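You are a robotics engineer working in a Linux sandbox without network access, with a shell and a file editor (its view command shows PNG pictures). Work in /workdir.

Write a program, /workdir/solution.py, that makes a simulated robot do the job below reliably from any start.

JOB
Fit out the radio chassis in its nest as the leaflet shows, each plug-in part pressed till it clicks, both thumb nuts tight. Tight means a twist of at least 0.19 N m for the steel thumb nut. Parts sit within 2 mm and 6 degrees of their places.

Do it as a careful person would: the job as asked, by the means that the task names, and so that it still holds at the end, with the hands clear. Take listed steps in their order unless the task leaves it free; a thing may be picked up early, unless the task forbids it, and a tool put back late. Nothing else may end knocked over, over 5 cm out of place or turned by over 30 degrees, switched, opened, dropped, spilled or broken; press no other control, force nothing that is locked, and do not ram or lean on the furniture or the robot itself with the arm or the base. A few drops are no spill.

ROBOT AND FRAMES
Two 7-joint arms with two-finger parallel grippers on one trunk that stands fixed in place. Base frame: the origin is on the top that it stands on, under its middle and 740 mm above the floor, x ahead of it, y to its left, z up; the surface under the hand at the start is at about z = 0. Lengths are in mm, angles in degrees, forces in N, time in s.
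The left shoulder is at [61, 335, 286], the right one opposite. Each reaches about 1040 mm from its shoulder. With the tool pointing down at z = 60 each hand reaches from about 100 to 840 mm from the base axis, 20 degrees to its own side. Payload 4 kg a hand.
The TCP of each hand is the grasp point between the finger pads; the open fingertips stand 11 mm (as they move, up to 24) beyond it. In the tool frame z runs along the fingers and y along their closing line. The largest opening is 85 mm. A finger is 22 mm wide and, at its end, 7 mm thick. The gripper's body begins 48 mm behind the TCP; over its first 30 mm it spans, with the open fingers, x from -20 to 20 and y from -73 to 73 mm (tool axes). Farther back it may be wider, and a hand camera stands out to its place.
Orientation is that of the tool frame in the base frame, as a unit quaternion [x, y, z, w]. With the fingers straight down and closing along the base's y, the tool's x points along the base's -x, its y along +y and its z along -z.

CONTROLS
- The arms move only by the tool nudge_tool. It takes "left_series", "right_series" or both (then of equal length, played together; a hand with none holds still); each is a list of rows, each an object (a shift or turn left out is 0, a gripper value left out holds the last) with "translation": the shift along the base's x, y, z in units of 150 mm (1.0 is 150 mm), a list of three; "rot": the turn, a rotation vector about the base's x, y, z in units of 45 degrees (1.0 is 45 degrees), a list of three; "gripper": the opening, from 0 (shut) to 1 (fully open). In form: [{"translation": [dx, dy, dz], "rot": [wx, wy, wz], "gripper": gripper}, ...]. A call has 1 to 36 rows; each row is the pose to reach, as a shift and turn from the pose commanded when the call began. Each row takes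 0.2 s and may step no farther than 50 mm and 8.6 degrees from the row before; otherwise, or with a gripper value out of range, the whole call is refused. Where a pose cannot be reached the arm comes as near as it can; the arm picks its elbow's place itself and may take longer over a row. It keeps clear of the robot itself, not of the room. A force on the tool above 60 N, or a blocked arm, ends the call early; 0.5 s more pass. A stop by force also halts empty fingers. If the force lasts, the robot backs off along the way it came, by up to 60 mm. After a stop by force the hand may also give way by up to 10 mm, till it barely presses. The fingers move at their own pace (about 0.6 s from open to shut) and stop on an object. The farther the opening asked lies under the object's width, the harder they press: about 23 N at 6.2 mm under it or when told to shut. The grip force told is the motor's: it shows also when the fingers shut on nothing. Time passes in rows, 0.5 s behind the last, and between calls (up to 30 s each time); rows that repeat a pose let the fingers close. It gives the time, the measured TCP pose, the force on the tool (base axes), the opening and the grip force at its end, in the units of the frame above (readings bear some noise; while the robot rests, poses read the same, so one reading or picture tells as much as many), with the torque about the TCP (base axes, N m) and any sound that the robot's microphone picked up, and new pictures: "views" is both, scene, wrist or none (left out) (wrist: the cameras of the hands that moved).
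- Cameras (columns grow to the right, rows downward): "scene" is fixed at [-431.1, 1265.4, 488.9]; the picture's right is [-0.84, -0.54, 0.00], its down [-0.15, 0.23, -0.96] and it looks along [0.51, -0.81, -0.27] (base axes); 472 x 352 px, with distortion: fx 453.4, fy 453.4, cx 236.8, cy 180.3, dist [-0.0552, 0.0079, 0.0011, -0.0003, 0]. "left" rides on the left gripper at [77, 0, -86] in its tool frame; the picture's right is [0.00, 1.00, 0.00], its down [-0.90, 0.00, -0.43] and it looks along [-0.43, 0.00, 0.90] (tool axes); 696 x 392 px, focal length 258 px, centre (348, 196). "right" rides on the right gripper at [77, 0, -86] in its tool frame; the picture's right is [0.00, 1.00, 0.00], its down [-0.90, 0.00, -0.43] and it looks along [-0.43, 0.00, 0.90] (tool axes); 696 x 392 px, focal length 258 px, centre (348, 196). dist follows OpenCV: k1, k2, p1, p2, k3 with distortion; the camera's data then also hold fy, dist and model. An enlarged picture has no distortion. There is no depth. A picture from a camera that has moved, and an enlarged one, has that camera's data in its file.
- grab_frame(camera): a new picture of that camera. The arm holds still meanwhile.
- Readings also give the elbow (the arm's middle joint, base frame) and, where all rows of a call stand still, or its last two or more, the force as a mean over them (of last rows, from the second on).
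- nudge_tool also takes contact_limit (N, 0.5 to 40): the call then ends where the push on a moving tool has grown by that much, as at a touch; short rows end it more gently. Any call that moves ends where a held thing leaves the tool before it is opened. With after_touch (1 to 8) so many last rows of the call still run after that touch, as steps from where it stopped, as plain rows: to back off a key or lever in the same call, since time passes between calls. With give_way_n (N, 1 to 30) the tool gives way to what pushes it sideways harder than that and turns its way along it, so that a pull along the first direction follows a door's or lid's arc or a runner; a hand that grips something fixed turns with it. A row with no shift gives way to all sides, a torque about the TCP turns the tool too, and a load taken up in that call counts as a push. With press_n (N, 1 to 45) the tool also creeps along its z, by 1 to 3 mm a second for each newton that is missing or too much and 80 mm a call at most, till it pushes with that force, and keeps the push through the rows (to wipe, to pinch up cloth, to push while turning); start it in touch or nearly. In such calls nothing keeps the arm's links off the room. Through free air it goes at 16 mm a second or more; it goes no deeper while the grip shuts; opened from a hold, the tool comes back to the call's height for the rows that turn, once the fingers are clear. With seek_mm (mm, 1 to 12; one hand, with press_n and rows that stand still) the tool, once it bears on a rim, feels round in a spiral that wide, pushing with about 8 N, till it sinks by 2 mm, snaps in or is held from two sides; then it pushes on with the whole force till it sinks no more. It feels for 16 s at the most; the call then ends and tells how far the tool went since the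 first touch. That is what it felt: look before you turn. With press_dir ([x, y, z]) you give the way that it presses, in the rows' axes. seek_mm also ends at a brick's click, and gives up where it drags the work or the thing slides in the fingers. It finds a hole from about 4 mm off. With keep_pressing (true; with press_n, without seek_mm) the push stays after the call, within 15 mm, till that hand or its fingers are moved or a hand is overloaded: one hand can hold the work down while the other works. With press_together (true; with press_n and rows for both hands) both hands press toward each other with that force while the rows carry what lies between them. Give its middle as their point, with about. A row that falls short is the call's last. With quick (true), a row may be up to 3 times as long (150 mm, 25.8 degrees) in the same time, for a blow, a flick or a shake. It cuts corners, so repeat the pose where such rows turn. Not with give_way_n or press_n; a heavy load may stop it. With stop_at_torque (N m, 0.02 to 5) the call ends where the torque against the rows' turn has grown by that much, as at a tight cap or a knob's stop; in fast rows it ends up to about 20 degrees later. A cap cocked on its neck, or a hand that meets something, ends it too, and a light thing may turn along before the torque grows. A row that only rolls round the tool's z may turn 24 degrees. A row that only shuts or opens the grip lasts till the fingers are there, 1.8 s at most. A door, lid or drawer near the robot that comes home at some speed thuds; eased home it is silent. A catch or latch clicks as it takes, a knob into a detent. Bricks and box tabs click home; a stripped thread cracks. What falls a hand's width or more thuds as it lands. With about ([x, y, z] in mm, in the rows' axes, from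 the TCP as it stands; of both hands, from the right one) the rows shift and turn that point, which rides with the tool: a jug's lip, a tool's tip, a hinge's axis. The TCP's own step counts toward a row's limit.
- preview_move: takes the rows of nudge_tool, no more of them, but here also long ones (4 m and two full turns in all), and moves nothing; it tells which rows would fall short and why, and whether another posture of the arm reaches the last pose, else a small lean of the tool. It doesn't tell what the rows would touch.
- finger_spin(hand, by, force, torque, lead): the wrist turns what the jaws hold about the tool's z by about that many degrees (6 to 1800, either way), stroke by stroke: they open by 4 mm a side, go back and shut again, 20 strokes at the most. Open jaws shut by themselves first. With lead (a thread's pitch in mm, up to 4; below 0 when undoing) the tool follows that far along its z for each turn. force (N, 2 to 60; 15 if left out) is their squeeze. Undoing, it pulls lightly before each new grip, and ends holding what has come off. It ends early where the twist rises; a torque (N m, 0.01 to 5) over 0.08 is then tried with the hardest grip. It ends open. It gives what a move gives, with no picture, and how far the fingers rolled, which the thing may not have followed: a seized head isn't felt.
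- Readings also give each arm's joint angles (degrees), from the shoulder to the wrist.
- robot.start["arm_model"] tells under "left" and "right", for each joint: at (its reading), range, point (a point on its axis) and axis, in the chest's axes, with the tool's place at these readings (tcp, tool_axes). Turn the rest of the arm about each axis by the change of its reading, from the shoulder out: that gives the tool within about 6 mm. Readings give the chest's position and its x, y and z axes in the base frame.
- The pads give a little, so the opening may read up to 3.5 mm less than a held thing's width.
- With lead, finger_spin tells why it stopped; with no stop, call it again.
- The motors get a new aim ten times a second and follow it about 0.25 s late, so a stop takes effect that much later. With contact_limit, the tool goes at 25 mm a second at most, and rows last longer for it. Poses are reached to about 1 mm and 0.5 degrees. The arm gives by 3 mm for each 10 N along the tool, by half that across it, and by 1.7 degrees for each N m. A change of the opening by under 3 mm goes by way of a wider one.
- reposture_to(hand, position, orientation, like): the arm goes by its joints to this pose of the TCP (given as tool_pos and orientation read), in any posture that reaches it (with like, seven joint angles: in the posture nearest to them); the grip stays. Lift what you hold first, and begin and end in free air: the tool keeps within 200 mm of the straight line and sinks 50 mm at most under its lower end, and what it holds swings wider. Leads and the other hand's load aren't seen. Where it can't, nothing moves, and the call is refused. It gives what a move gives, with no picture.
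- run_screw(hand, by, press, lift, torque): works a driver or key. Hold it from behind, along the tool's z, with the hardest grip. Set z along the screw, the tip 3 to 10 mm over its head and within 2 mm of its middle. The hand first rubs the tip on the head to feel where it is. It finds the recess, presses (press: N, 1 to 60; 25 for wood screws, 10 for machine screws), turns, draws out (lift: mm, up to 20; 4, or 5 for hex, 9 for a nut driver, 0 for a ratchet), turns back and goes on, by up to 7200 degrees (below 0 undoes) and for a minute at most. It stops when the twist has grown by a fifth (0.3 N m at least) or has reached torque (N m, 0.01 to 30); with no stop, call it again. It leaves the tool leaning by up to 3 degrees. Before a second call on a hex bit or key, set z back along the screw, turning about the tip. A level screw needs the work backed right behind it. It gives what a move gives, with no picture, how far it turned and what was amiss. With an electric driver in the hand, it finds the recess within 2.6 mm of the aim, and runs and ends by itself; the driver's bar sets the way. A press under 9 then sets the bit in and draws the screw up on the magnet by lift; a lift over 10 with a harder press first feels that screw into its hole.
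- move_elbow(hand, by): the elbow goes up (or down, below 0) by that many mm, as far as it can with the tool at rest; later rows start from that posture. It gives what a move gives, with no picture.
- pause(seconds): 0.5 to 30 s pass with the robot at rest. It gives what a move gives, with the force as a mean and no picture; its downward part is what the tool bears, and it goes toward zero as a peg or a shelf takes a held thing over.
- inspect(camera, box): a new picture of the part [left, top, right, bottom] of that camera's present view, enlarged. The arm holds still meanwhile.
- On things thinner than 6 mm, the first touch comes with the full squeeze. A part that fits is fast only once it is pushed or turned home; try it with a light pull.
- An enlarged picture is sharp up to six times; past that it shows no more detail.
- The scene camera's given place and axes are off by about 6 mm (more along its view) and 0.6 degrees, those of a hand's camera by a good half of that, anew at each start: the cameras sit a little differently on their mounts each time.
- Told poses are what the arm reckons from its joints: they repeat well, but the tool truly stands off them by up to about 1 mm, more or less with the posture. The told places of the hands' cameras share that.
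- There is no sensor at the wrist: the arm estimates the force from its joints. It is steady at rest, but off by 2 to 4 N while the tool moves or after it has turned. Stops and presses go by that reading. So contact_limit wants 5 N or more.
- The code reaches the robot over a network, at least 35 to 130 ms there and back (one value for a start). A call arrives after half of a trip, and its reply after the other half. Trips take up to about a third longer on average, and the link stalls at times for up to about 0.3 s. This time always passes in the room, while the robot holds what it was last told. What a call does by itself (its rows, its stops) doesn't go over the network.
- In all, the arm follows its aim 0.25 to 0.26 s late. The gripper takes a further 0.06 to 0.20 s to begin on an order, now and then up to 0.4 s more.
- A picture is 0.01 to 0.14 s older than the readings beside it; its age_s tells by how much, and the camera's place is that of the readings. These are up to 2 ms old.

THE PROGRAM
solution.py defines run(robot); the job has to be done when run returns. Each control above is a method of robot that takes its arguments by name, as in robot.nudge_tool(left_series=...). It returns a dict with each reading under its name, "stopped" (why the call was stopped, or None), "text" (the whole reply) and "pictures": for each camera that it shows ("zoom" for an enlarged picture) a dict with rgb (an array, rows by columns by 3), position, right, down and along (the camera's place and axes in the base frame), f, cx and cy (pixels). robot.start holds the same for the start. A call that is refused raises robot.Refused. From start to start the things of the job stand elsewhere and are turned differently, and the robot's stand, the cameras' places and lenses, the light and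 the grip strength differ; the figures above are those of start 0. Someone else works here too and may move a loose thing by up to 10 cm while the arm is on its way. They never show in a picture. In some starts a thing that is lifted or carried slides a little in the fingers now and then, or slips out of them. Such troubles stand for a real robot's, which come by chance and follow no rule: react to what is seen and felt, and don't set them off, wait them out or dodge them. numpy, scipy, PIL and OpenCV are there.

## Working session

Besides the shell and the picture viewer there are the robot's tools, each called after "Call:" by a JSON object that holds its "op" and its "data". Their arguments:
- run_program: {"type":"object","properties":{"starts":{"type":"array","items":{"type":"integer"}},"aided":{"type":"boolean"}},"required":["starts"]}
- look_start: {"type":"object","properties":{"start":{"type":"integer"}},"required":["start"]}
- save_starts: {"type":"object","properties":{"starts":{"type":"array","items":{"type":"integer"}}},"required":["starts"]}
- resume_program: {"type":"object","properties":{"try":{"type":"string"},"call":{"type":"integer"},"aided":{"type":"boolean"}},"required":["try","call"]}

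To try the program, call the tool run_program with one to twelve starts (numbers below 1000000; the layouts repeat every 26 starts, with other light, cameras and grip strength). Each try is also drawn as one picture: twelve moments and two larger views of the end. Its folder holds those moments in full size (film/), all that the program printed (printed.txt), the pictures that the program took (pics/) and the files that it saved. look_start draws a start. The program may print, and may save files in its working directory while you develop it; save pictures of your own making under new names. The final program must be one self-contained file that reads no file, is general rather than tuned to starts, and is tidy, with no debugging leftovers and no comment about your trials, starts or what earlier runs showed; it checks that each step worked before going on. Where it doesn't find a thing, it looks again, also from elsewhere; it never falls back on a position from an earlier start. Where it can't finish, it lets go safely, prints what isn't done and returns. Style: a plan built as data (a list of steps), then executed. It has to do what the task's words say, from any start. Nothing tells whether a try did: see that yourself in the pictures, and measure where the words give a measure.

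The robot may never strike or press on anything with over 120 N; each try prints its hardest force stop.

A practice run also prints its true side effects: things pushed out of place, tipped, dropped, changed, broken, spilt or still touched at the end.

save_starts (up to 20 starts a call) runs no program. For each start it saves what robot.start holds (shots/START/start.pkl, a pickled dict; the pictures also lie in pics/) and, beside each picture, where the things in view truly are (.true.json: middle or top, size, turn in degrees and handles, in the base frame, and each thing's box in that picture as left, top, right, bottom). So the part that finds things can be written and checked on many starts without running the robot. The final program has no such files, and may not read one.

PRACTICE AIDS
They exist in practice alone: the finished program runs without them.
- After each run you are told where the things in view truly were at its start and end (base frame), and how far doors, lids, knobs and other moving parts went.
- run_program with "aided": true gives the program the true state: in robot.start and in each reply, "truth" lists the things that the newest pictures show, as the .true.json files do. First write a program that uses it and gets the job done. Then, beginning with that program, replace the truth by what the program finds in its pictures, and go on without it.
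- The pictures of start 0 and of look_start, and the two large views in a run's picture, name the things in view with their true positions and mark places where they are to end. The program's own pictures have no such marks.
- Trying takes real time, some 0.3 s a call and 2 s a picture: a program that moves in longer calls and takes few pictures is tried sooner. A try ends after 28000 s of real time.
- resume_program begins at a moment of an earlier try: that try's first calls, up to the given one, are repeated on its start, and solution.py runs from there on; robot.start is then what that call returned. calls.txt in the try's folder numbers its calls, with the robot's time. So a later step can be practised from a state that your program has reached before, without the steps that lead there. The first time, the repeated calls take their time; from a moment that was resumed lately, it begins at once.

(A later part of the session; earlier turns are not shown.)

View /workdir/pics/m.png

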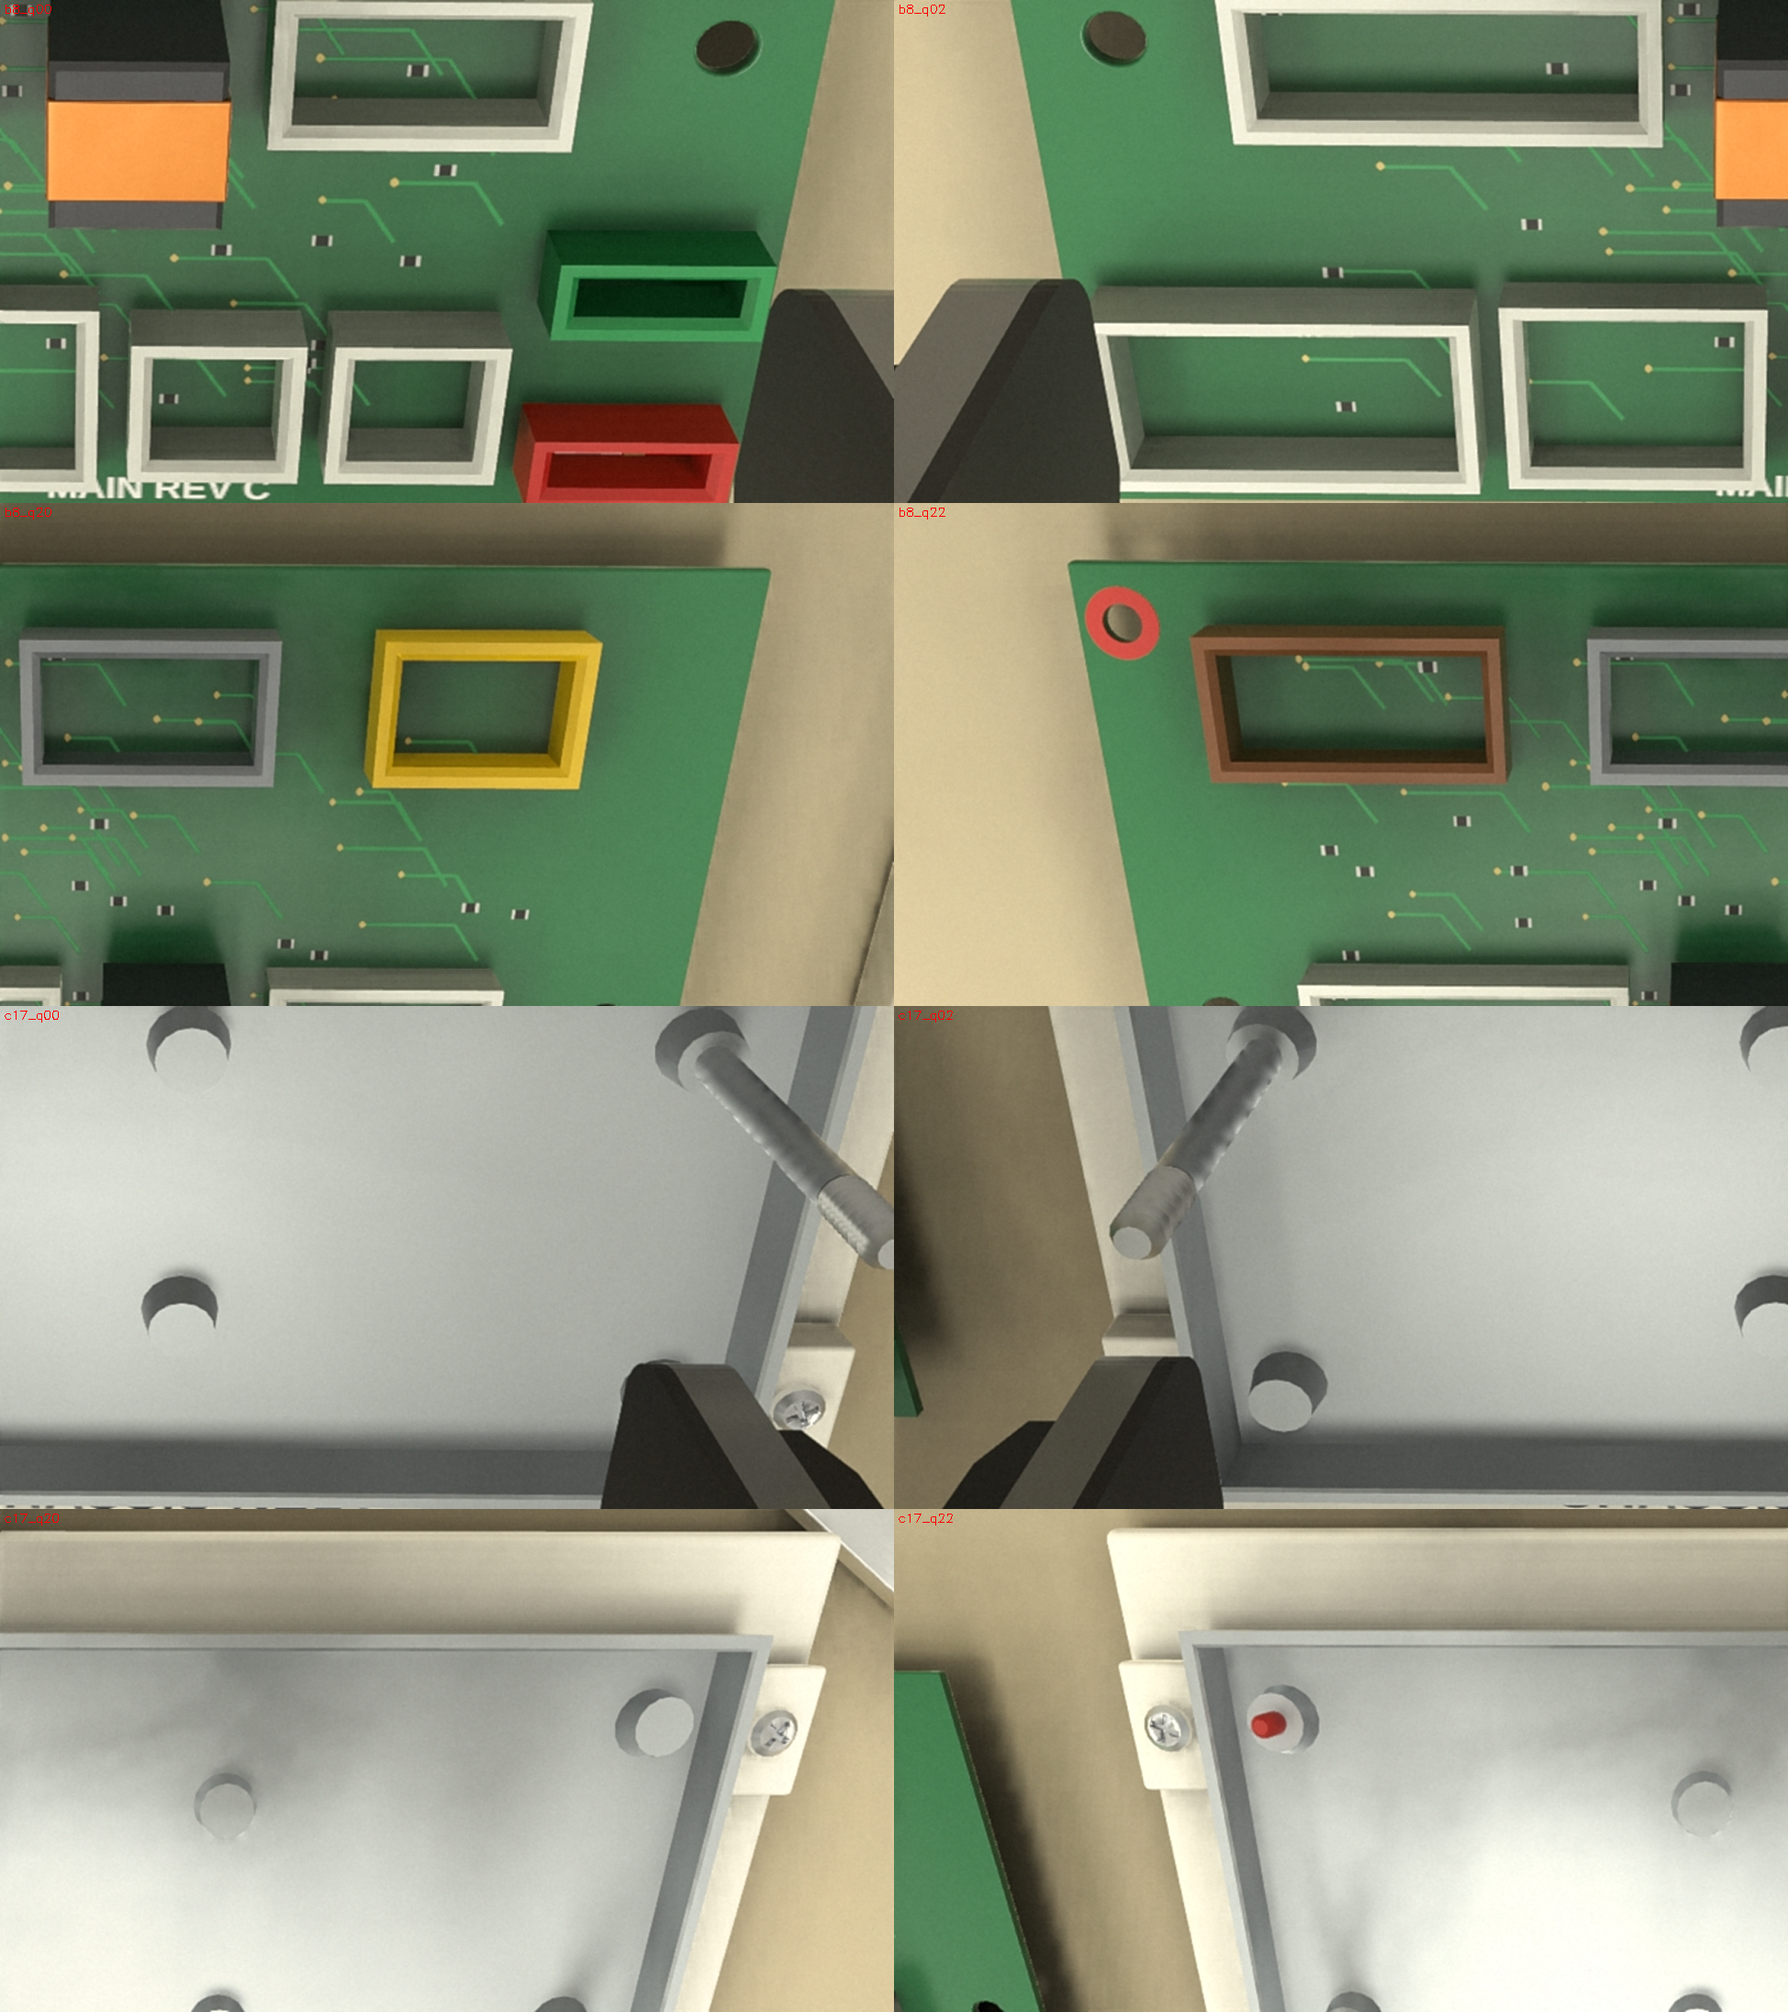

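```bash
cd /workdir; cat > dev/rect.py <<'E'
import pickle,numpy as np,cv2,sys,glob
from scipy.spatial.transform import Rotation as Rot
def load(f): return pickle.load(open(f,'rb'))
def rectify(p,c,yaw,z,hw,hh,s=5):
    u,v=np.meshgrid(np.arange(-hw*s,hw*s)/s,-np.arange(-hh*s,hh*s)/s)
    R=Rot.from_euler('z',yaw,degrees=True).as_matrix()
    X=np.stack([u,v,0*u+z],-1)@R.T+np.r_[c,0]
    d=X-p['position'];zz=d@p['along']
    im=cv2.remap(p['rgb'][:,:,::-1],(p['cx']-.5+p['f']*(d@p['right'])/zz).astype('f4'),(p['cy']-.5+p['f']*(d@p['down'])/zz).astype('f4'),cv2.INTER_CUBIC)
    im=im.copy()
    for x in range(-hw//10*10,hw,10):
        cv2.line(im,((x+hw)*s,0),((x+hw)*s,8),(0,0,255),1);cv2.putText(im,str(x),((x+hw)*s-10,20),0,.35,(0,0,255))
    for y in range(-hh//10*10,hh,10):
        cv2.line(im,(0,(hh-y)*s),(8,(hh-y)*s),(0,0,255),1);cv2.putText(im,str(y),(10,(hh-y)*s+4),0,.35,(0,0,255))
    return im
if __name__=='__main__':
    O=[];A=[]
    for f in glob.glob('runs/006_start1/*_full.pkl'):
        d=load(f);p=d['pic'];l=d['last'];R=Rot.from_quat(l['left_orientation']).as_matrix()
        O.append(R.T@(p['position']-l['left_tool_pos']));A.append(R.T@p['along'])
    print(np.mean(O,0),np.std(O,0),np.mean(A,0),np.std(A,0))
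    a=rectify(load('runs/006_start1/b5_z.pkl')['pic'],[292,382],-90,21,100,90)
    b=rectify(load('runs/006_start1/c14_z.pkl')['pic'],[292,170],-90,24,110,90)
    cv2.imwrite('pics/m.png',np.hstack([a[:, 50:-50],b]))
E
python3 dev/rect.py
```

```text
[ 76.81176372   0.12918216 -86.05455746] [0.26649141 0.25891856 0.2387503 ] [-4.30200925e-01 -3.52114294e-04  9.02758303e-01] [0.00125289 0.0012669  0.00060588]
```

View /workdir/pics/m.png

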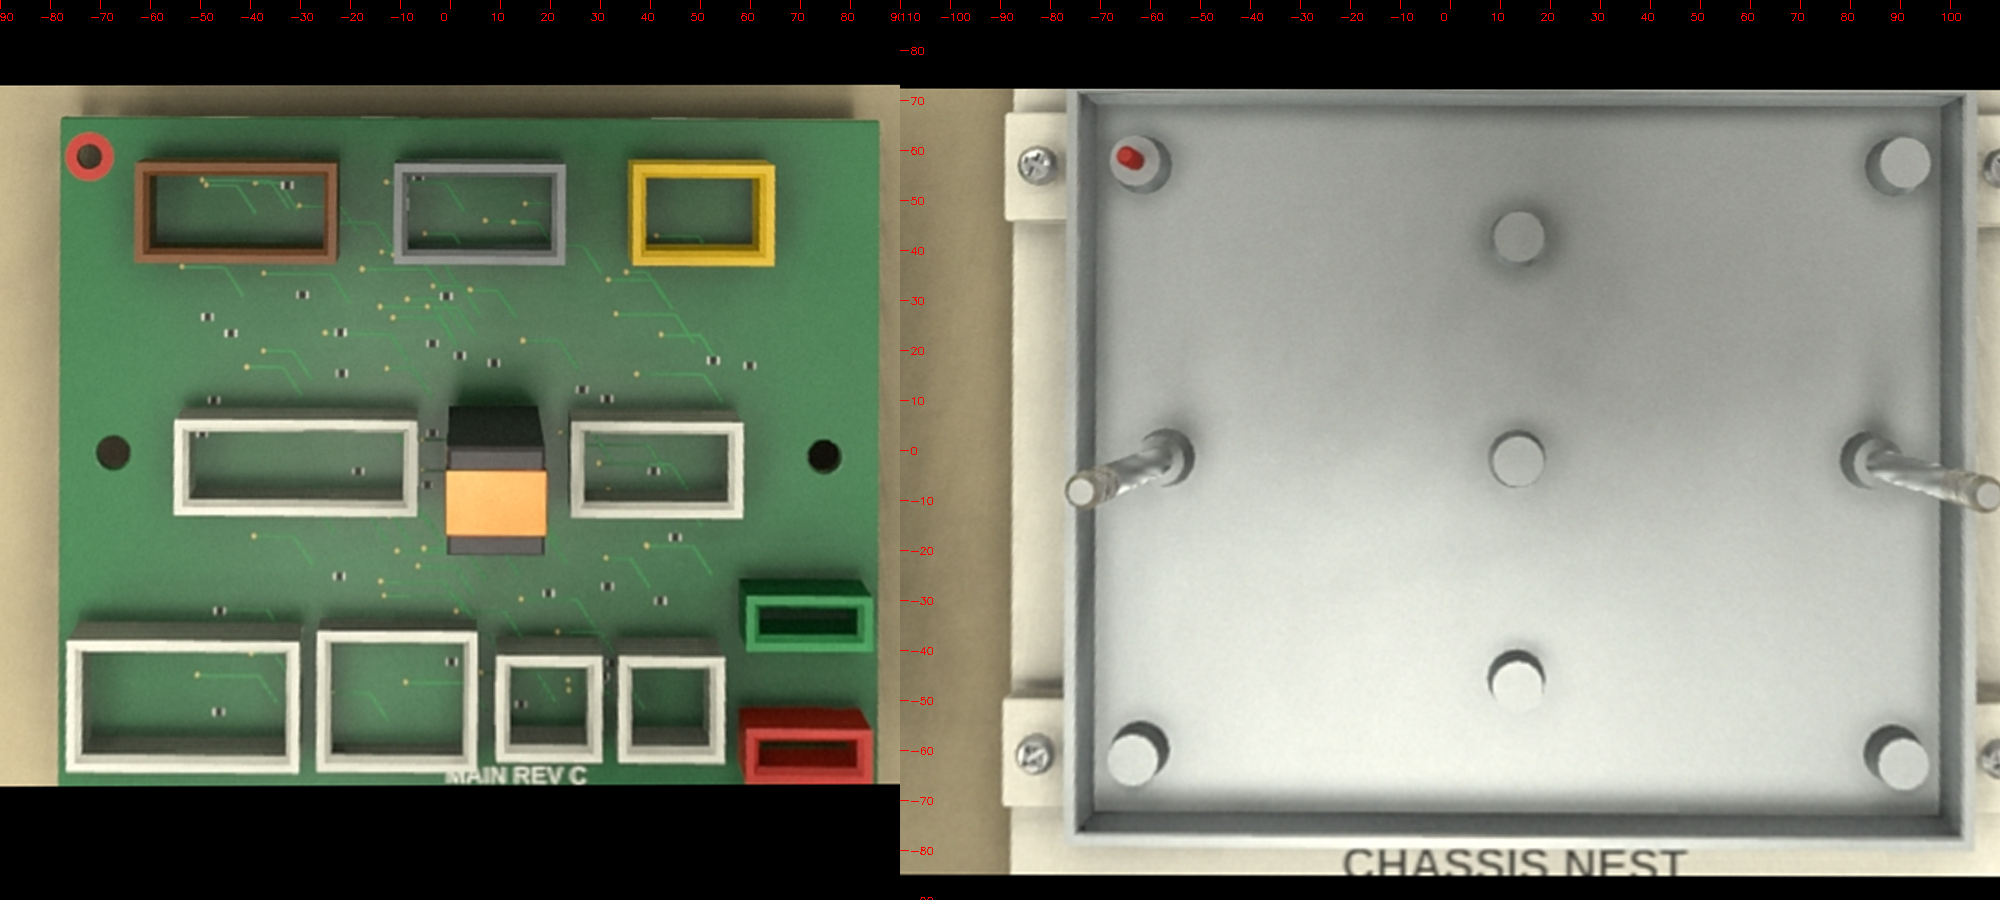

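```bash
mkdir -p /workdir/src; cd /workdir; cat > src/a_head.py <<'E'
"""Fit out the radio chassis: board, plug-in parts, spacers, bridge and thumb nuts.

Lengths are in mm, angles in degrees, forces in N. A pose is a 4 x 4 matrix in the base frame.
"""
import itertools
from dataclasses import dataclass, field

import cv2
import numpy as np
from scipy.optimize import least_squares
from scipy.spatial.transform import Rotation


class Trouble(Exception):
    """An action did not give what it should have."""


# ---------------------------------------------------------------- poses

def unit(v):
    return np.asarray(v, float) / np.linalg.norm(v)


def wrap(angle):
    return (angle + 180.0) % 360.0 - 180.0


def pose_of(shift=(0, 0, 0), turn=(0, 0, 0)):
    """The pose with that shift and rotation vector."""
    pose = np.eye(4)
    pose[:3, :3] = cv2.Rodrigues(np.radians(np.asarray(turn, float)))[0]
    pose[:3, 3] = shift
    return pose


def at(x=0.0, y=0.0, z=0.0, yaw=0.0):
    return pose_of((x, y, z), (0, 0, yaw))


def turn_of(pose):
    return Rotation.from_matrix(pose[:3, :3]).as_rotvec(degrees=True)


def yaw_of(pose):
    return np.degrees(np.arctan2(pose[1, 0], pose[0, 0]))


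def tilt_of(pose):
    """The angle between a pose's z and the vertical, up or down."""
    return np.degrees(np.arccos(min(1.0, abs(pose[2, 2]))))


def inverse(pose):
    return np.linalg.inv(pose)


def apply(pose, points):
    return np.asarray(points, float) @ pose[:3, :3].T + pose[:3, 3]


def shifted(pose, by):
    """The pose moved along the base's axes."""
    return pose_of(by) @ pose


def gap(a, b):
    """The distance and the angle between two poses."""
    return np.linalg.norm(a[:3, 3] - b[:3, 3]), np.linalg.norm(turn_of(inverse(a) @ b))


def between(a, b, share):
    pose = pose_of(turn=share * turn_of(b @ inverse(a))) @ a
    pose[:3, 3] = a[:3, 3] + share * (b[:3, 3] - a[:3, 3])
    return pose


def corners(low, high):
    return np.array(list(itertools.product(*zip(low, high))), float)


X, Y, Z = np.eye(3)
DOWN = pose_of(turn=(0, 180, 0))

E
cat > src/b_shape.py <<'E'

# ---------------------------------------------------------------- shapes and their fit to pictures

class Shape:
    """A rigid thing as points on its edges, and boxes that hide what lies behind them.

    Each point has a tangent, the normals of the two faces that meet there, a sign (1: the first
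    face is the lighter in red, -1: the darker, 0: either) and a flag for smooth sides, which show
    only as an outline.
    """

    def __init__(self, step):
        self.step = step
        self.rows = np.zeros((0, 14))
        self.boxes = np.zeros((0, 2, 3))

    def line(self, a, b, face, other, sign=0, smooth=False):
        a, b = np.asarray(a, float), np.asarray(b, float)
        count = max(1, round(np.linalg.norm(b - a) / self.step))
        points = a + np.outer((np.arange(count) + 0.5) / count, b - a)
        rest = np.tile(np.r_[unit(b - a), face, other, sign, smooth], (count, 1))
        self.rows = np.vstack([self.rows, np.hstack([points, rest])])
        return self

    def rect(self, x, y, length, width, z, sign=0, face=Z, outward=1):
        for out, half, along, reach in ((X, length / 2, Y, width / 2), (Y, width / 2, X, length / 2)):
            for side in (1, -1):
                middle = np.array([x, y, z]) + side * half * out
                self.line(middle - reach * along, middle + reach * along, face, outward * side * out, sign)
        return self

    def circle(self, x, y, diameter, z, sign=0, face=Z, outward=1):
        count = max(12, round(np.pi * diameter / self.step))
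        for angle in np.arange(count) * 2 * np.pi / count:
            out = np.array([np.cos(angle), np.sin(angle), 0])
            point, along = np.array([x, y, z]) + out * diameter / 2, np.cross(Z, out) * 0.01
            self.line(point - along, point + along, face, outward * out, sign)
        return self

    def block(self, x, y, length, width, low, high):
        box = [[x - length / 2, y - width / 2, low], [x + length / 2, y + width / 2, high]]
        self.boxes = np.concatenate([self.boxes, [box]])
        return self

    def box(self, x, y, length, width, low, high):
        self.rect(x, y, length, width, high).rect(x, y, length, width, low, face=-Z)
        for i, j in itertools.product((1, -1), repeat=2):
            px, py = x + i * length / 2, y + j * width / 2
            self.line((px, py, low), (px, py, high), i * X, j * Y)
        return self.block(x, y, length, width, low, high)

    def cylinder(self, x, y, diameter, low, high):
        self.circle(x, y, diameter, high).circle(x, y, diameter, low, face=-Z)
        for angle in np.arange(36) * 10.0:
            px, py, _ = apply(at(x, y, 0, angle), X * diameter / 2)
            self.line((px, py, low), (px, py, high), at(yaw=angle - 5)[:3, 0], at(yaw=angle + 5)[:3, 0], smooth=True)
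        return self.block(x, y, 0.7 * diameter, 0.7 * diameter, low, high)

    def joined(self, other, pose, edges=True):
        """This shape with another one added; the pose turns it by right angles at most."""
        both = Shape(self.step)
        rows = other.rows[:None if edges else 0].copy()
        rows[:, :3] = apply(pose, rows[:, :3])
        rows[:, 3:12] = (rows[:, 3:12].reshape(-1, 3) @ pose[:3, :3].T).reshape(-1, 9)
        both.rows = np.vstack([self.rows, rows])
        both.boxes = np.concatenate([self.boxes, np.sort(apply(pose, other.boxes), axis=1)])
        return both

    def seen_from(self, eye):
        """The rows that show from a point given in the shape's own frame."""
        sight = eye - self.rows[:, :3]
        facing = np.stack([(sight * self.rows[:, k:k + 3]).sum(1) > 0 for k in (6, 9)])
        shown = np.where(self.rows[:, 13] > 0, facing[0] != facing[1], facing.any(0))
        rows, sight = self.rows[shown], sight[shown]
        if not len(self.boxes):
            return rows
        inner = self.boxes + [[0.15], [-0.15]]
        cuts = (inner[None] - rows[:, None, None, :3]) / (sight + 1e-9)[:, None, None]
        enter, leave = cuts.min(2).max(2), cuts.max(2).min(2)
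        return rows[~((leave > np.maximum(enter, 0)) & (enter < 1)).any(1)]


class View:
    """A picture with its camera; `hidden` marks the pixels that are of no use."""

    def __init__(self, picture, mount=None):
        self.rgb = np.asarray(picture["rgb"], np.float32)
        self.told = np.eye(4)
        self.told[:3] = np.array([picture[k] for k in ("right", "down", "along", "position")]).T
        self.told[:3, :3] = Rotation.from_matrix(self.told[:3, :3]).as_matrix()
        self.pose = self.told if mount is None else self.told @ mount
        self.f = picture["f"]
        self.middle = np.array([picture["cx"], picture["cy"]]) - 0.5
        self.hidden = np.zeros(self.rgb.shape[:2], np.uint8)
        self.soft = cv2.GaussianBlur(self.rgb, (0, 0), 0.8)
        self.fields = {}

    @property
    def eye(self):
        return self.pose[:3, 3]

    def project(self, points, camera=None):
        local = apply(inverse(self.pose if camera is None else camera), points)
        return self.middle + self.f * local[..., :2] / np.maximum(local[..., 2:], 1.0)

    def on_plane(self, pixels, z):
        """Where the rays of some pixels meet the level z."""
        flat = (np.asarray(pixels, float) - self.middle) / self.f
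        rays = np.concatenate([flat, np.ones(flat.shape[:-1] + (1,))], -1) @ self.pose[:3, :3].T
        return self.eye + rays * (z - self.eye[2]) / np.minimum(rays[..., 2:], -1e-3)

    def scale(self, point):
        """Pixels per mm at a point."""
        return self.f / max(20.0, (point - self.eye) @ self.pose[:3, 2])

    def shows(self, pixels, margin=0):
        height, width = self.hidden.shape
        u, v = np.rint(pixels[..., 0]).astype(int), np.rint(pixels[..., 1]).astype(int)
        inside = (u >= margin) & (u < width - margin) & (v >= margin) & (v < height - margin)
        return inside & (self.hidden[v.clip(0, height - 1), u.clip(0, width - 1)] == 0)

    def hide(self, points, margin=2.0):
        """Marks the outline of some points as of no use."""
        points = np.asarray(points, float)
        points = points[apply(inverse(self.pose), points)[:, 2] > 10]
        if len(points) >= 3:
            hull = cv2.convexHull(self.project(points).clip(-2e4, 2e4).astype(np.int32))
            cv2.fillConvexPoly(self.hidden, hull, 1)
            cv2.polylines(self.hidden, [hull], True, 1, 1 + min(80, int(2 * margin * self.scale(points.mean(0)))))

    def colours(self, pixels):
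        pixels = np.asarray(pixels, np.float32)
        flat = pixels.reshape(len(pixels), -1, 2)
        return cv2.remap(self.soft, flat, None, cv2.INTER_LINEAR,
                         borderMode=cv2.BORDER_REPLICATE).reshape(pixels.shape[:-1] + (3,))

    def outline(self, shape, pose):
        """The rows of a shape that face the camera, their pixels and their outward normals there."""
        rows = shape.seen_from(apply(inverse(pose), self.eye))
        pixels = self.project(apply(pose, rows[:, :3]))
        along = self.project(apply(pose, rows[:, :3] + 0.1 * rows[:, 3:6])) - pixels
        out = self.project(apply(pose, rows[:, :3] + 0.1 * rows[:, 9:12])) - pixels
        normals = along[:, ::-1] * [1, -1] / (np.linalg.norm(along, axis=1, keepdims=True) + 1e-9)
        return rows, pixels, normals * np.where((normals * out).sum(1) < 0, -1, 1)[:, None]

    def match(self, shape, pose, reach):
        """For a shape's edge points: the best step in colour within reach (mm) across each."""
        rows, pixels, normals = self.outline(shape, pose)
        keep = self.shows(pixels, 3)
        rows, pixels, normals = rows[keep], pixels[keep], normals[keep]
        if not len(rows):
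            return np.zeros((0, 3)), normals, np.zeros(0), np.zeros(0)
        spread = max(1.2, reach * self.scale(apply(pose, rows[:, :3].mean(0))) / 2)
        offsets = np.arange(-int(2 * spread) - 3, int(2 * spread) + 4)
        across = pixels[:, None] + offsets[None, :, None] * normals[:, None]
        aside = normals[:, None, ::-1] * [1.5, -1.5]
        profile = (self.colours(across) + self.colours(across + aside) + self.colours(across - aside)) / 3
        steps = profile[:, :-2] - profile[:, 2:]
        sign = rows[:, 12:13]
        strength = np.where(sign == 0, np.linalg.norm(steps @ CONTRAST, axis=2), np.maximum(0, sign * steps[..., 0]))
        before, here, after = strength[:, :-2], strength[:, 1:-1], strength[:, 2:]
        peaks = np.where((here >= before) & (here > after) & (here > 4.0), here, 0)
        best = (np.sqrt(peaks) * np.exp(-0.5 * (offsets[2:-2] / spread) ** 2)).argmax(1)
        pick = np.arange(len(rows)), best
        fine = 0.5 * (before[pick] - after[pick]) / np.minimum(before[pick] - 2 * here[pick] + after[pick], -1e-6)
        found = (pixels * normals).sum(1) + offsets[2:-2][best] + fine.clip(-1, 1)
        return rows[:, :3], normals, found, np.minimum(1.0, peaks[pick] / 12.0)


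CONTRAST = np.array([[0.33, 0.34, 0.33], [0.9, -0.9, 0.0], [0.45, 0.45, -0.9]]).T
E
cat > dev/ba.py <<'E'
import sys,pickle,glob
sys.path.insert(0,'/workdir/dev')
exec(open('/workdir/src/a_head.py').read()+open('/workdir/src/b_shape.py').read())
np.set_printoptions(precision=2,suppress=True,linewidth=160)
def load(f): return pickle.load(open(f,'rb'))
def draw(view,shape,pose,sc=2,im=None,col=(255,0,255)):
    if im is None: im=cv2.resize(view.rgb[:,:,::-1].astype(np.uint8),None,fx=sc,fy=sc,interpolation=cv2.INTER_CUBIC)
    rows,px,n=view.outline(shape,pose)
    for p in px[view.shows(px)]: cv2.circle(im,tuple(np.rint((p+.5)*sc-.5).astype(int)),1,col,-1)
    return im
def hide_fingers(v):
    d=(v.soft.max(2)<75).astype(np.uint8)
    n,l=cv2.connectedComponents(d)
    full=(np.mgrid[:392,:696][0]-v.middle[1])/v.f*257.7+196
    for i in range(1,n):
        m=l==i
        if (full[m]>235).all() and m.sum()>300: v.hidden|=cv2.dilate(cv2.morphologyEx(m.astype(np.uint8),cv2.MORPH_CLOSE,np.ones((61,61))),np.ones((9,9)))
def adjust(build,par,free,views,pose,mount,reaches,view_sig=0.15):
    """bundle: model params, pose, mount, small per-station offsets"""
    names=list(free)
    st=sorted({v.station for v in views});off=np.zeros((len(st),3))
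    for reach in reaches:
        sh=build(par)
        # derivative of rows by params
        D=[]
        for k in names:
            q=dict(par);q[k]+=1e-3;s2=build(q)
            D.append((s2.rows[:,:3]-sh.rows[:,:3])/1e-3 if len(s2.rows)==len(sh.rows) else None)
            if D[-1] is None:
                q[k]-=2e-3;D[-1]=-(build(q).rows[:,:3]-sh.rows[:,:3])/1e-3
        D=np.array(D).reshape(len(names),len(sh.rows),3)
        idx={tuple(np.round(p,6)):i for i,p in enumerate(sh.rows[:,:3])}
        M=[]
        for v in views:
            v.pose=shifted(v.told,off[st.index(v.station)])@mount
            P,n,t,w=v.match(sh,pose,reach)
            ii=np.array([idx[tuple(np.round(p,6))] for p in P],int)
            M.append((v,P,n,t,w,D[:,ii]))
        def res(x):
            ps=pose@pose_of(x[:3],x[3:6]);mt=mount@pose_of(x[6:9],x[9:12]);o=x[12:12+3*len(st)].reshape(-1,3)+off;dp=x[12+3*len(st):]
            r=[(o/view_sig).ravel()*3,dp*0.3]
            for v,P,n,t,w,Dv in M:
                if len(P): r.append(w*((v.project(apply(ps,P+np.tensordot(dp,Dv,1)),shifted(v.told,o[st.index(v.station)])@mt)*n).sum(1)-t)/max(.5,reach*v.scale(pose[:3,3])/4))
            return np.concatenate(r)
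        s=least_squares(res,np.zeros(12+3*len(st)+len(names)),loss='cauchy',max_nfev=8,x_scale=1.0)
        x=s.x;pose=pose@pose_of(x[:3],x[3:6]);mount=mount@pose_of(x[6:9],x[9:12]);off=off+x[12:12+3*len(st)].reshape(-1,3)
        for k,d in zip(names,x[12+3*len(st):]): par[k]+=d
        print(reach,'med',np.median(abs(s.fun)),len(s.fun),'pose',pose[:3,3],turn_of(pose),'mount',mount[:3,3],turn_of(mount),'off',off.std(0),flush=True)
    for v in views: v.pose=shifted(v.told,off[st.index(v.station)])@mount
    return par,pose,mount
E
cat > dev/ba_board.py <<'E'
from ba import *
S=dict(brown=(-46.4,48.4,40.6,20.3,9),grey=(2.3,48.4,34.3,20.3,9),yellow=(46.8,48.4,28.6,20.3,9),tuner=(-34.5,0,48.5,19.3,9),wl=(37.7,0,34.3,19.3,9),sink=(-57,-50,46.5,26.3,9),can=(-14.2,-49,32.2,28.3,9),r1=(16.2,-50.5,21.2,21.2,9),r2=(40.6,-50.5,21.2,21.2,9),green=(68,-32,25.3,11.3,10),red=(68,-58,25.3,11.3,10))
par={f'{k}_{a}':float(b) for k,v in S.items() for a,b in zip('xylwz',v)}
par.update(L=166.,W=136.,hx=72.,hd=7.,kx=-76.5,ky=60.,kd=9.6,tx=5.,ty=0.,tl=18.,tw=11.5,tz=24.,tW=18.,tZ=23.7)
def build(p):
    s=Shape(2.0)
    s.rect(0,0,p['L'],p['W'],2,-1)
    for k in S:
        a=[p[f'{k}_{c}'] for c in 'xylwz']
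        s.rect(*a,1).block(*a[:4],2,a[4])
    for i in(1,-1): s.circle(i*p['hx'],0,p['hd'],2)
    s.circle(p['kx'],p['ky'],p['kd'],2,1)
    s.rect(p['tx'],p['ty'],p['tl'],p['tw'],p['tz'],1).block(p['tx'],p['ty'],17,17,2,23)
    return s
views=[]
for f in sorted(glob.glob('/workdir/runs/006_start1/b*.pkl')):
    if 'full' in f: continue
    v=View(load(f)['pic']);v.station=f.split('/')[-1].split('_')[0];v.name=f;hide_fingers(v);views.append(v)
pose=at(292,382,12,-90);mount=np.eye(4)
_,pose,mount=adjust(build,par,[],views,pose,mount,[8,6,4,3,2],0.01)
par,pose,mount=adjust(build,par,par.keys(),views,pose,mount,[2,1.5,1,.6,.4])
for k in S: print(k,np.array([par[f'{k}_{c}'] for c in 'xylwz']))
print({k:round(float(v),2) for k,v in par.items() if '_' not in k})
pickle.dump((par,pose,mount),open('/workdir/dev/board_fit.pkl','wb'))
cv2.imwrite('/workdir/pics/m.png',np.vstack([draw(views[i],build(par),pose) for i in(7,-3)]))
E
cd dev; time python3 ba_board.py
```

```text
8 med 0.46016229381675167 13092 pose [293.44 381.69 -57.3 ] [  1.04  -1.16 -90.02] mount [ -1.45 -31.85  63.81] [ 0.28 -0.29 -0.19] off [0. 0. 0.]
6 med 0.5545287385636444 13224 pose [293.57 381.7  -33.5 ] [  0.83  -0.75 -89.86] mount [ -1.73 -23.41  42.62] [-0.05 -0.28 -0.36] off [0. 0. 0.]
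4 med 0.7874438384358079 13167 pose [293.63 381.7  -29.82] [  0.75  -0.77 -89.68] mount [ -1.99 -22.19  39.32] [-0.13 -0.22 -0.49] off [0. 0. 0.]
3 med 0.9095044794987618 13166 pose [293.9 381.7 -25.6] [  0.7   -0.86 -89.68] mount [ -2.15 -20.35  35.5 ] [-0.13 -0.18 -0.49] off [0. 0. 0.]
2 med 0.8595568192518187 13189 pose [294.2  381.66 -16.22] [  0.74  -0.9  -89.9 ] mount [ -1.9  -15.59  26.92] [ 0.02 -0.24 -0.37] off [0.   0.29 0.  ]
2 med 0.1343484816015401 13273 pose [292.45 381.69 -11.24] [  0.31  -0.21 -89.99] mount [ -1.84 -12.57  22.32] [ 0.24 -0.24 -0.35] off [0.06 0.16 0.13]
1.5 med 0.13830561583479525 13095 pose [292.38 381.6  -10.79] [  0.17  -0.06 -90.05] mount [ -1.88 -12.58  22.95] [ 0.23 -0.24 -0.29] off [0.08 0.07 0.16]
1 med 0.1832808898581882 12842 pose [292.43 381.59 -10.54] [  0.16  -0.04 -90.01] mount [ -1.95 -12.53  22.86] [ 0.23 -0.22 -0.33] off [0.08 0.06 0.16]
0.6 med 0.2438850805348334 12837 pose [292.36 381.57   9.9 ] [  0.15  -0.03 -89.99] mount [-1.94 -3.72  4.43] [ 0.23 -0.21 -0.34] off [0.06 0.1  0.17]
0.4 med 0.28434770252880526 12835 pose [292.37 381.56  10.96] [  0.14  -0.02 -89.99] mount [-1.95 -3.28  3.47] [ 0.23 -0.21 -0.35] off [0.06 0.1  0.17]
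brown [-45.98  50.01  39.74  19.76   9.45]
grey [ 2.01 50.02 33.76 19.76  9.37]
yellow [46.   50.01 27.81 19.81  9.4 ]
tuner [-34.     0.07  47.77  18.85   9.44]
wl [36.99  0.06 33.8  18.85  9.44]
sink [-56.   -46.98  45.84  25.88   9.35]
can [-14.02 -46.97  31.83  27.84   7.36]
r1 [ 15.98 -46.95  20.88  20.81   9.4 ]
r2 [ 39.98 -46.96  20.86  20.84   9.43]
green [ 66.99 -29.98  24.71  10.78   9.38]
red [ 66.97 -55.98  24.82  10.86   9.45]
{'L': 166.09, 'W': 135.81, 'hx': 72.03, 'hd': 6.78, 'kx': -77.15, 'ky': 59.93, 'kd': 9.84, 'tx': 5.01, 'ty': -0.01, 'tl': 18.42, 'tw': 11.82, 'tz': 24.45, 'tW': 18.0, 'tZ': 23.7}
real	1m48.148s
user	2m0.895s
sys	0m0.884s
```

View /workdir/pics/m.png

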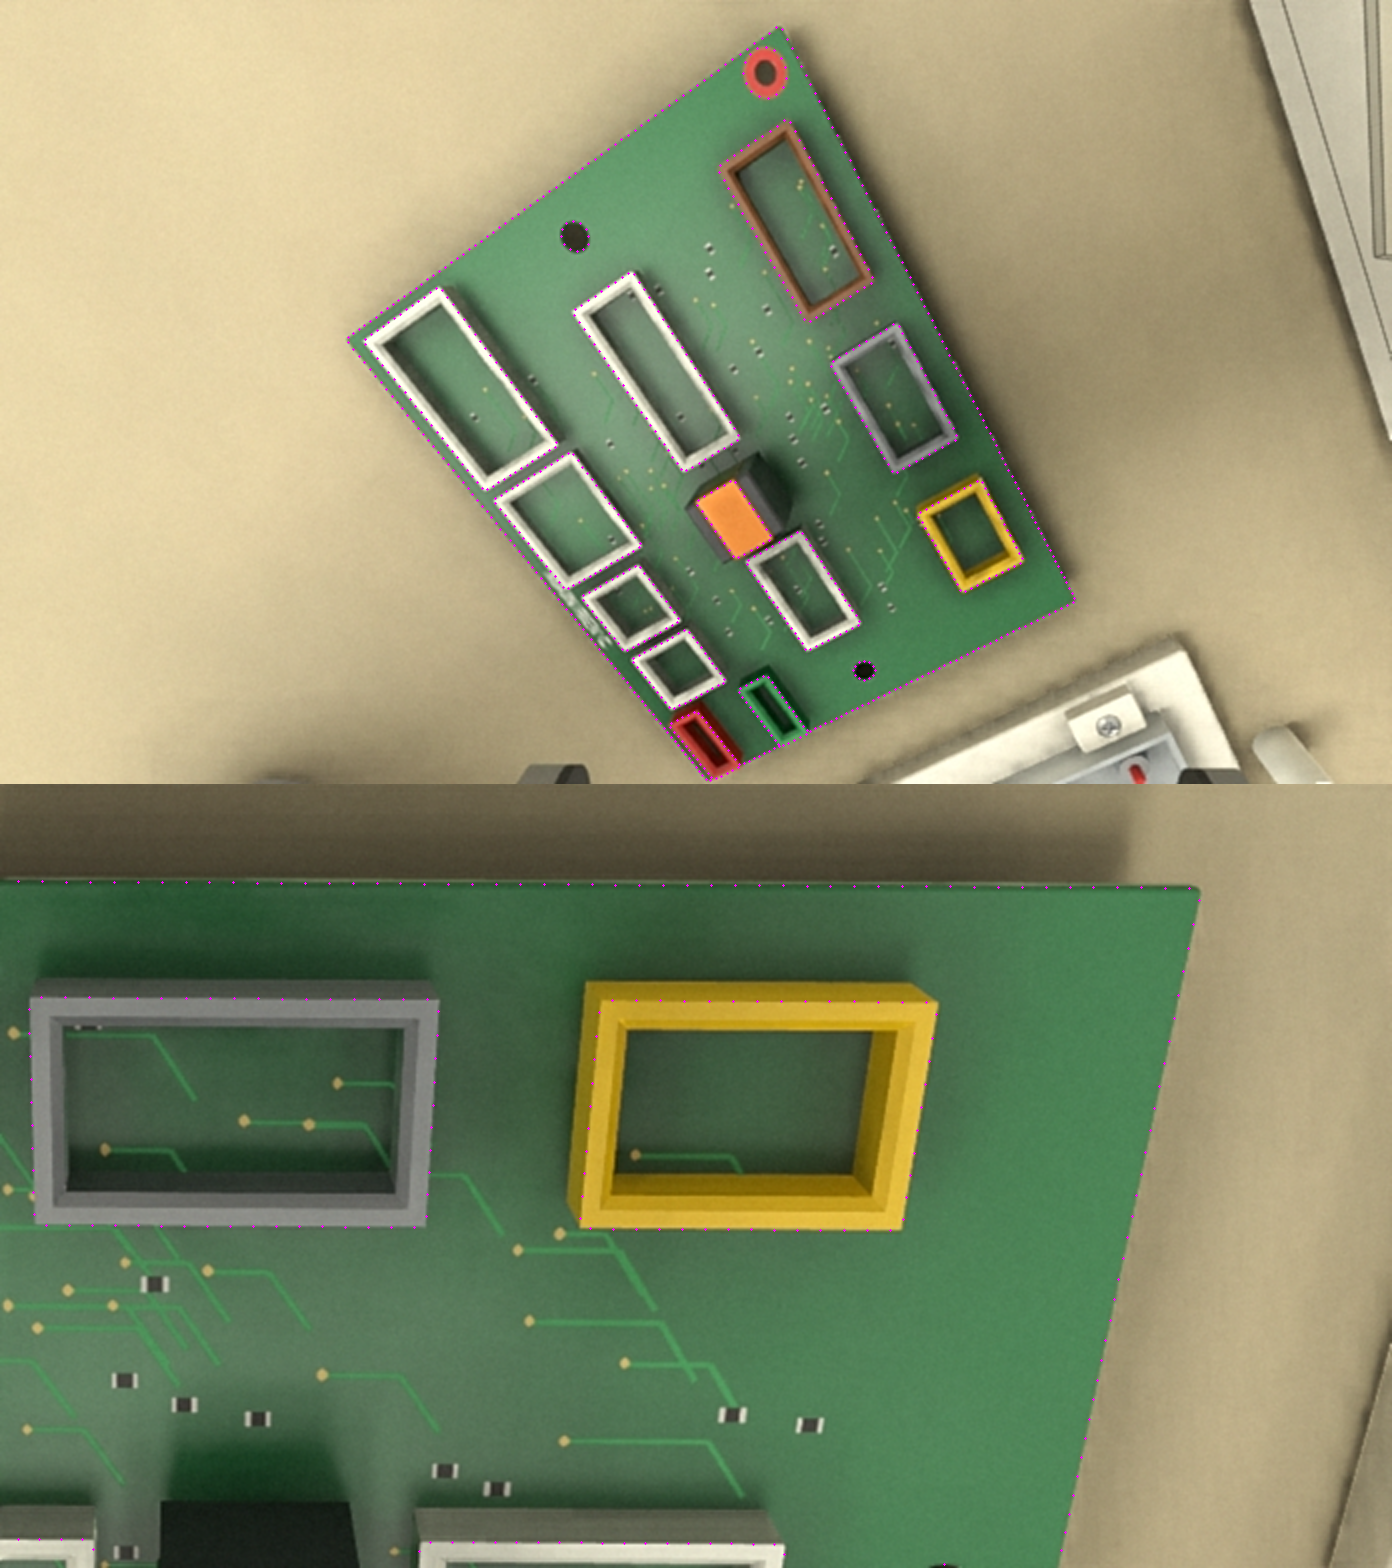

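```bash
cd /workdir/dev; cat > ba_ch.py <<'E'
from ba import *
par=dict(L=180.,W=150.,z=24.,l=176.,w=146.,fl=176.,fw=146.,fz=12.,NL=208.,NW=190.,nz=10.,ny=0.,bd=10.,bz=17.,bx=77.,by=60.,my=44.,sx=72.,sd=4.,sz=66.,cx=96.,cy=59.,cl=12.,cw=21.,cz=18.,pd=3.,pz=23.)
def build(p):
    s=Shape(2.5)
    s.rect(0,0,p['L'],p['W'],p['z']).rect(0,0,p['l'],p['w'],p['z'],1,outward=-1)
    for (x,y,l,w) in((0,74,180,2),(0,-74,180,2),(89,0,2,150),(-89,0,2,150)): s.block(x,y,l,w,10,p['z']-.1)
    s.rect(0,0,p['fl'],p['fw'],p['fz'],1)
    s.rect(0,p['ny'],p['NL'],p['NW'],p['nz'],1)
    s.step=1.
    for i in(1,-1):
        for j in(1,-1):
            s.circle(i*p['bx'],j*p['by'],p['bd'],p['bz'])
            s.rect(i*p['cx'],j*p['cy'],p['cl'],p['cw'],p['cz']).block(i*p['cx'],j*p['cy'],p['cl'],p['cw'],10,p['cz'])
        s.circle(0,i*p['my'],p['bd'],p['bz'])
        s.circle(i*p['sx'],0,p['sd'],p['sz'])
    s.circle(0,0,p['bd'],p['bz'])
    return s
views=[]
for f in sorted(glob.glob('/workdir/runs/006_start1/c*.pkl')):
    if 'full' in f: continue
    v=View(load(f)['pic']);v.station=f.split('/')[-1].split('_')[0];v.name=f;hide_fingers(v);views.append(v)
_,_,mount=load('board_fit.pkl')
mount=mount@pose_of(inverse(views[0].told)[:3,:3]@[0,0,0.24])
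import itertools
# triangulate a few hand-picked features through rectified stacks instead of guessing: show two views with the guess
pose=at(292,160,0,-90)
for v in views: v.pose=v.told@mount
if len(sys.argv)>1:
    from rect import rectify
    ims=[]
    for nm in('c14_z','c15_z'):
        v=[v for v in views if nm in v.name][0]
        p=dict(rgb=v.rgb.astype(np.uint8),position=v.eye,right=v.pose[:3,0],down=v.pose[:3,1],along=v.pose[:3,2],f=v.f,cx=v.middle[0]+.5,cy=v.middle[1]+.5)
        ims.append(rectify(p,[292,160],-90,float(sys.argv[1]),120,100,4))
    cv2.imwrite('/workdir/pics/m.png',np.hstack(ims))
E
python3 ba_ch.py 22
```

```text
(no output)
```

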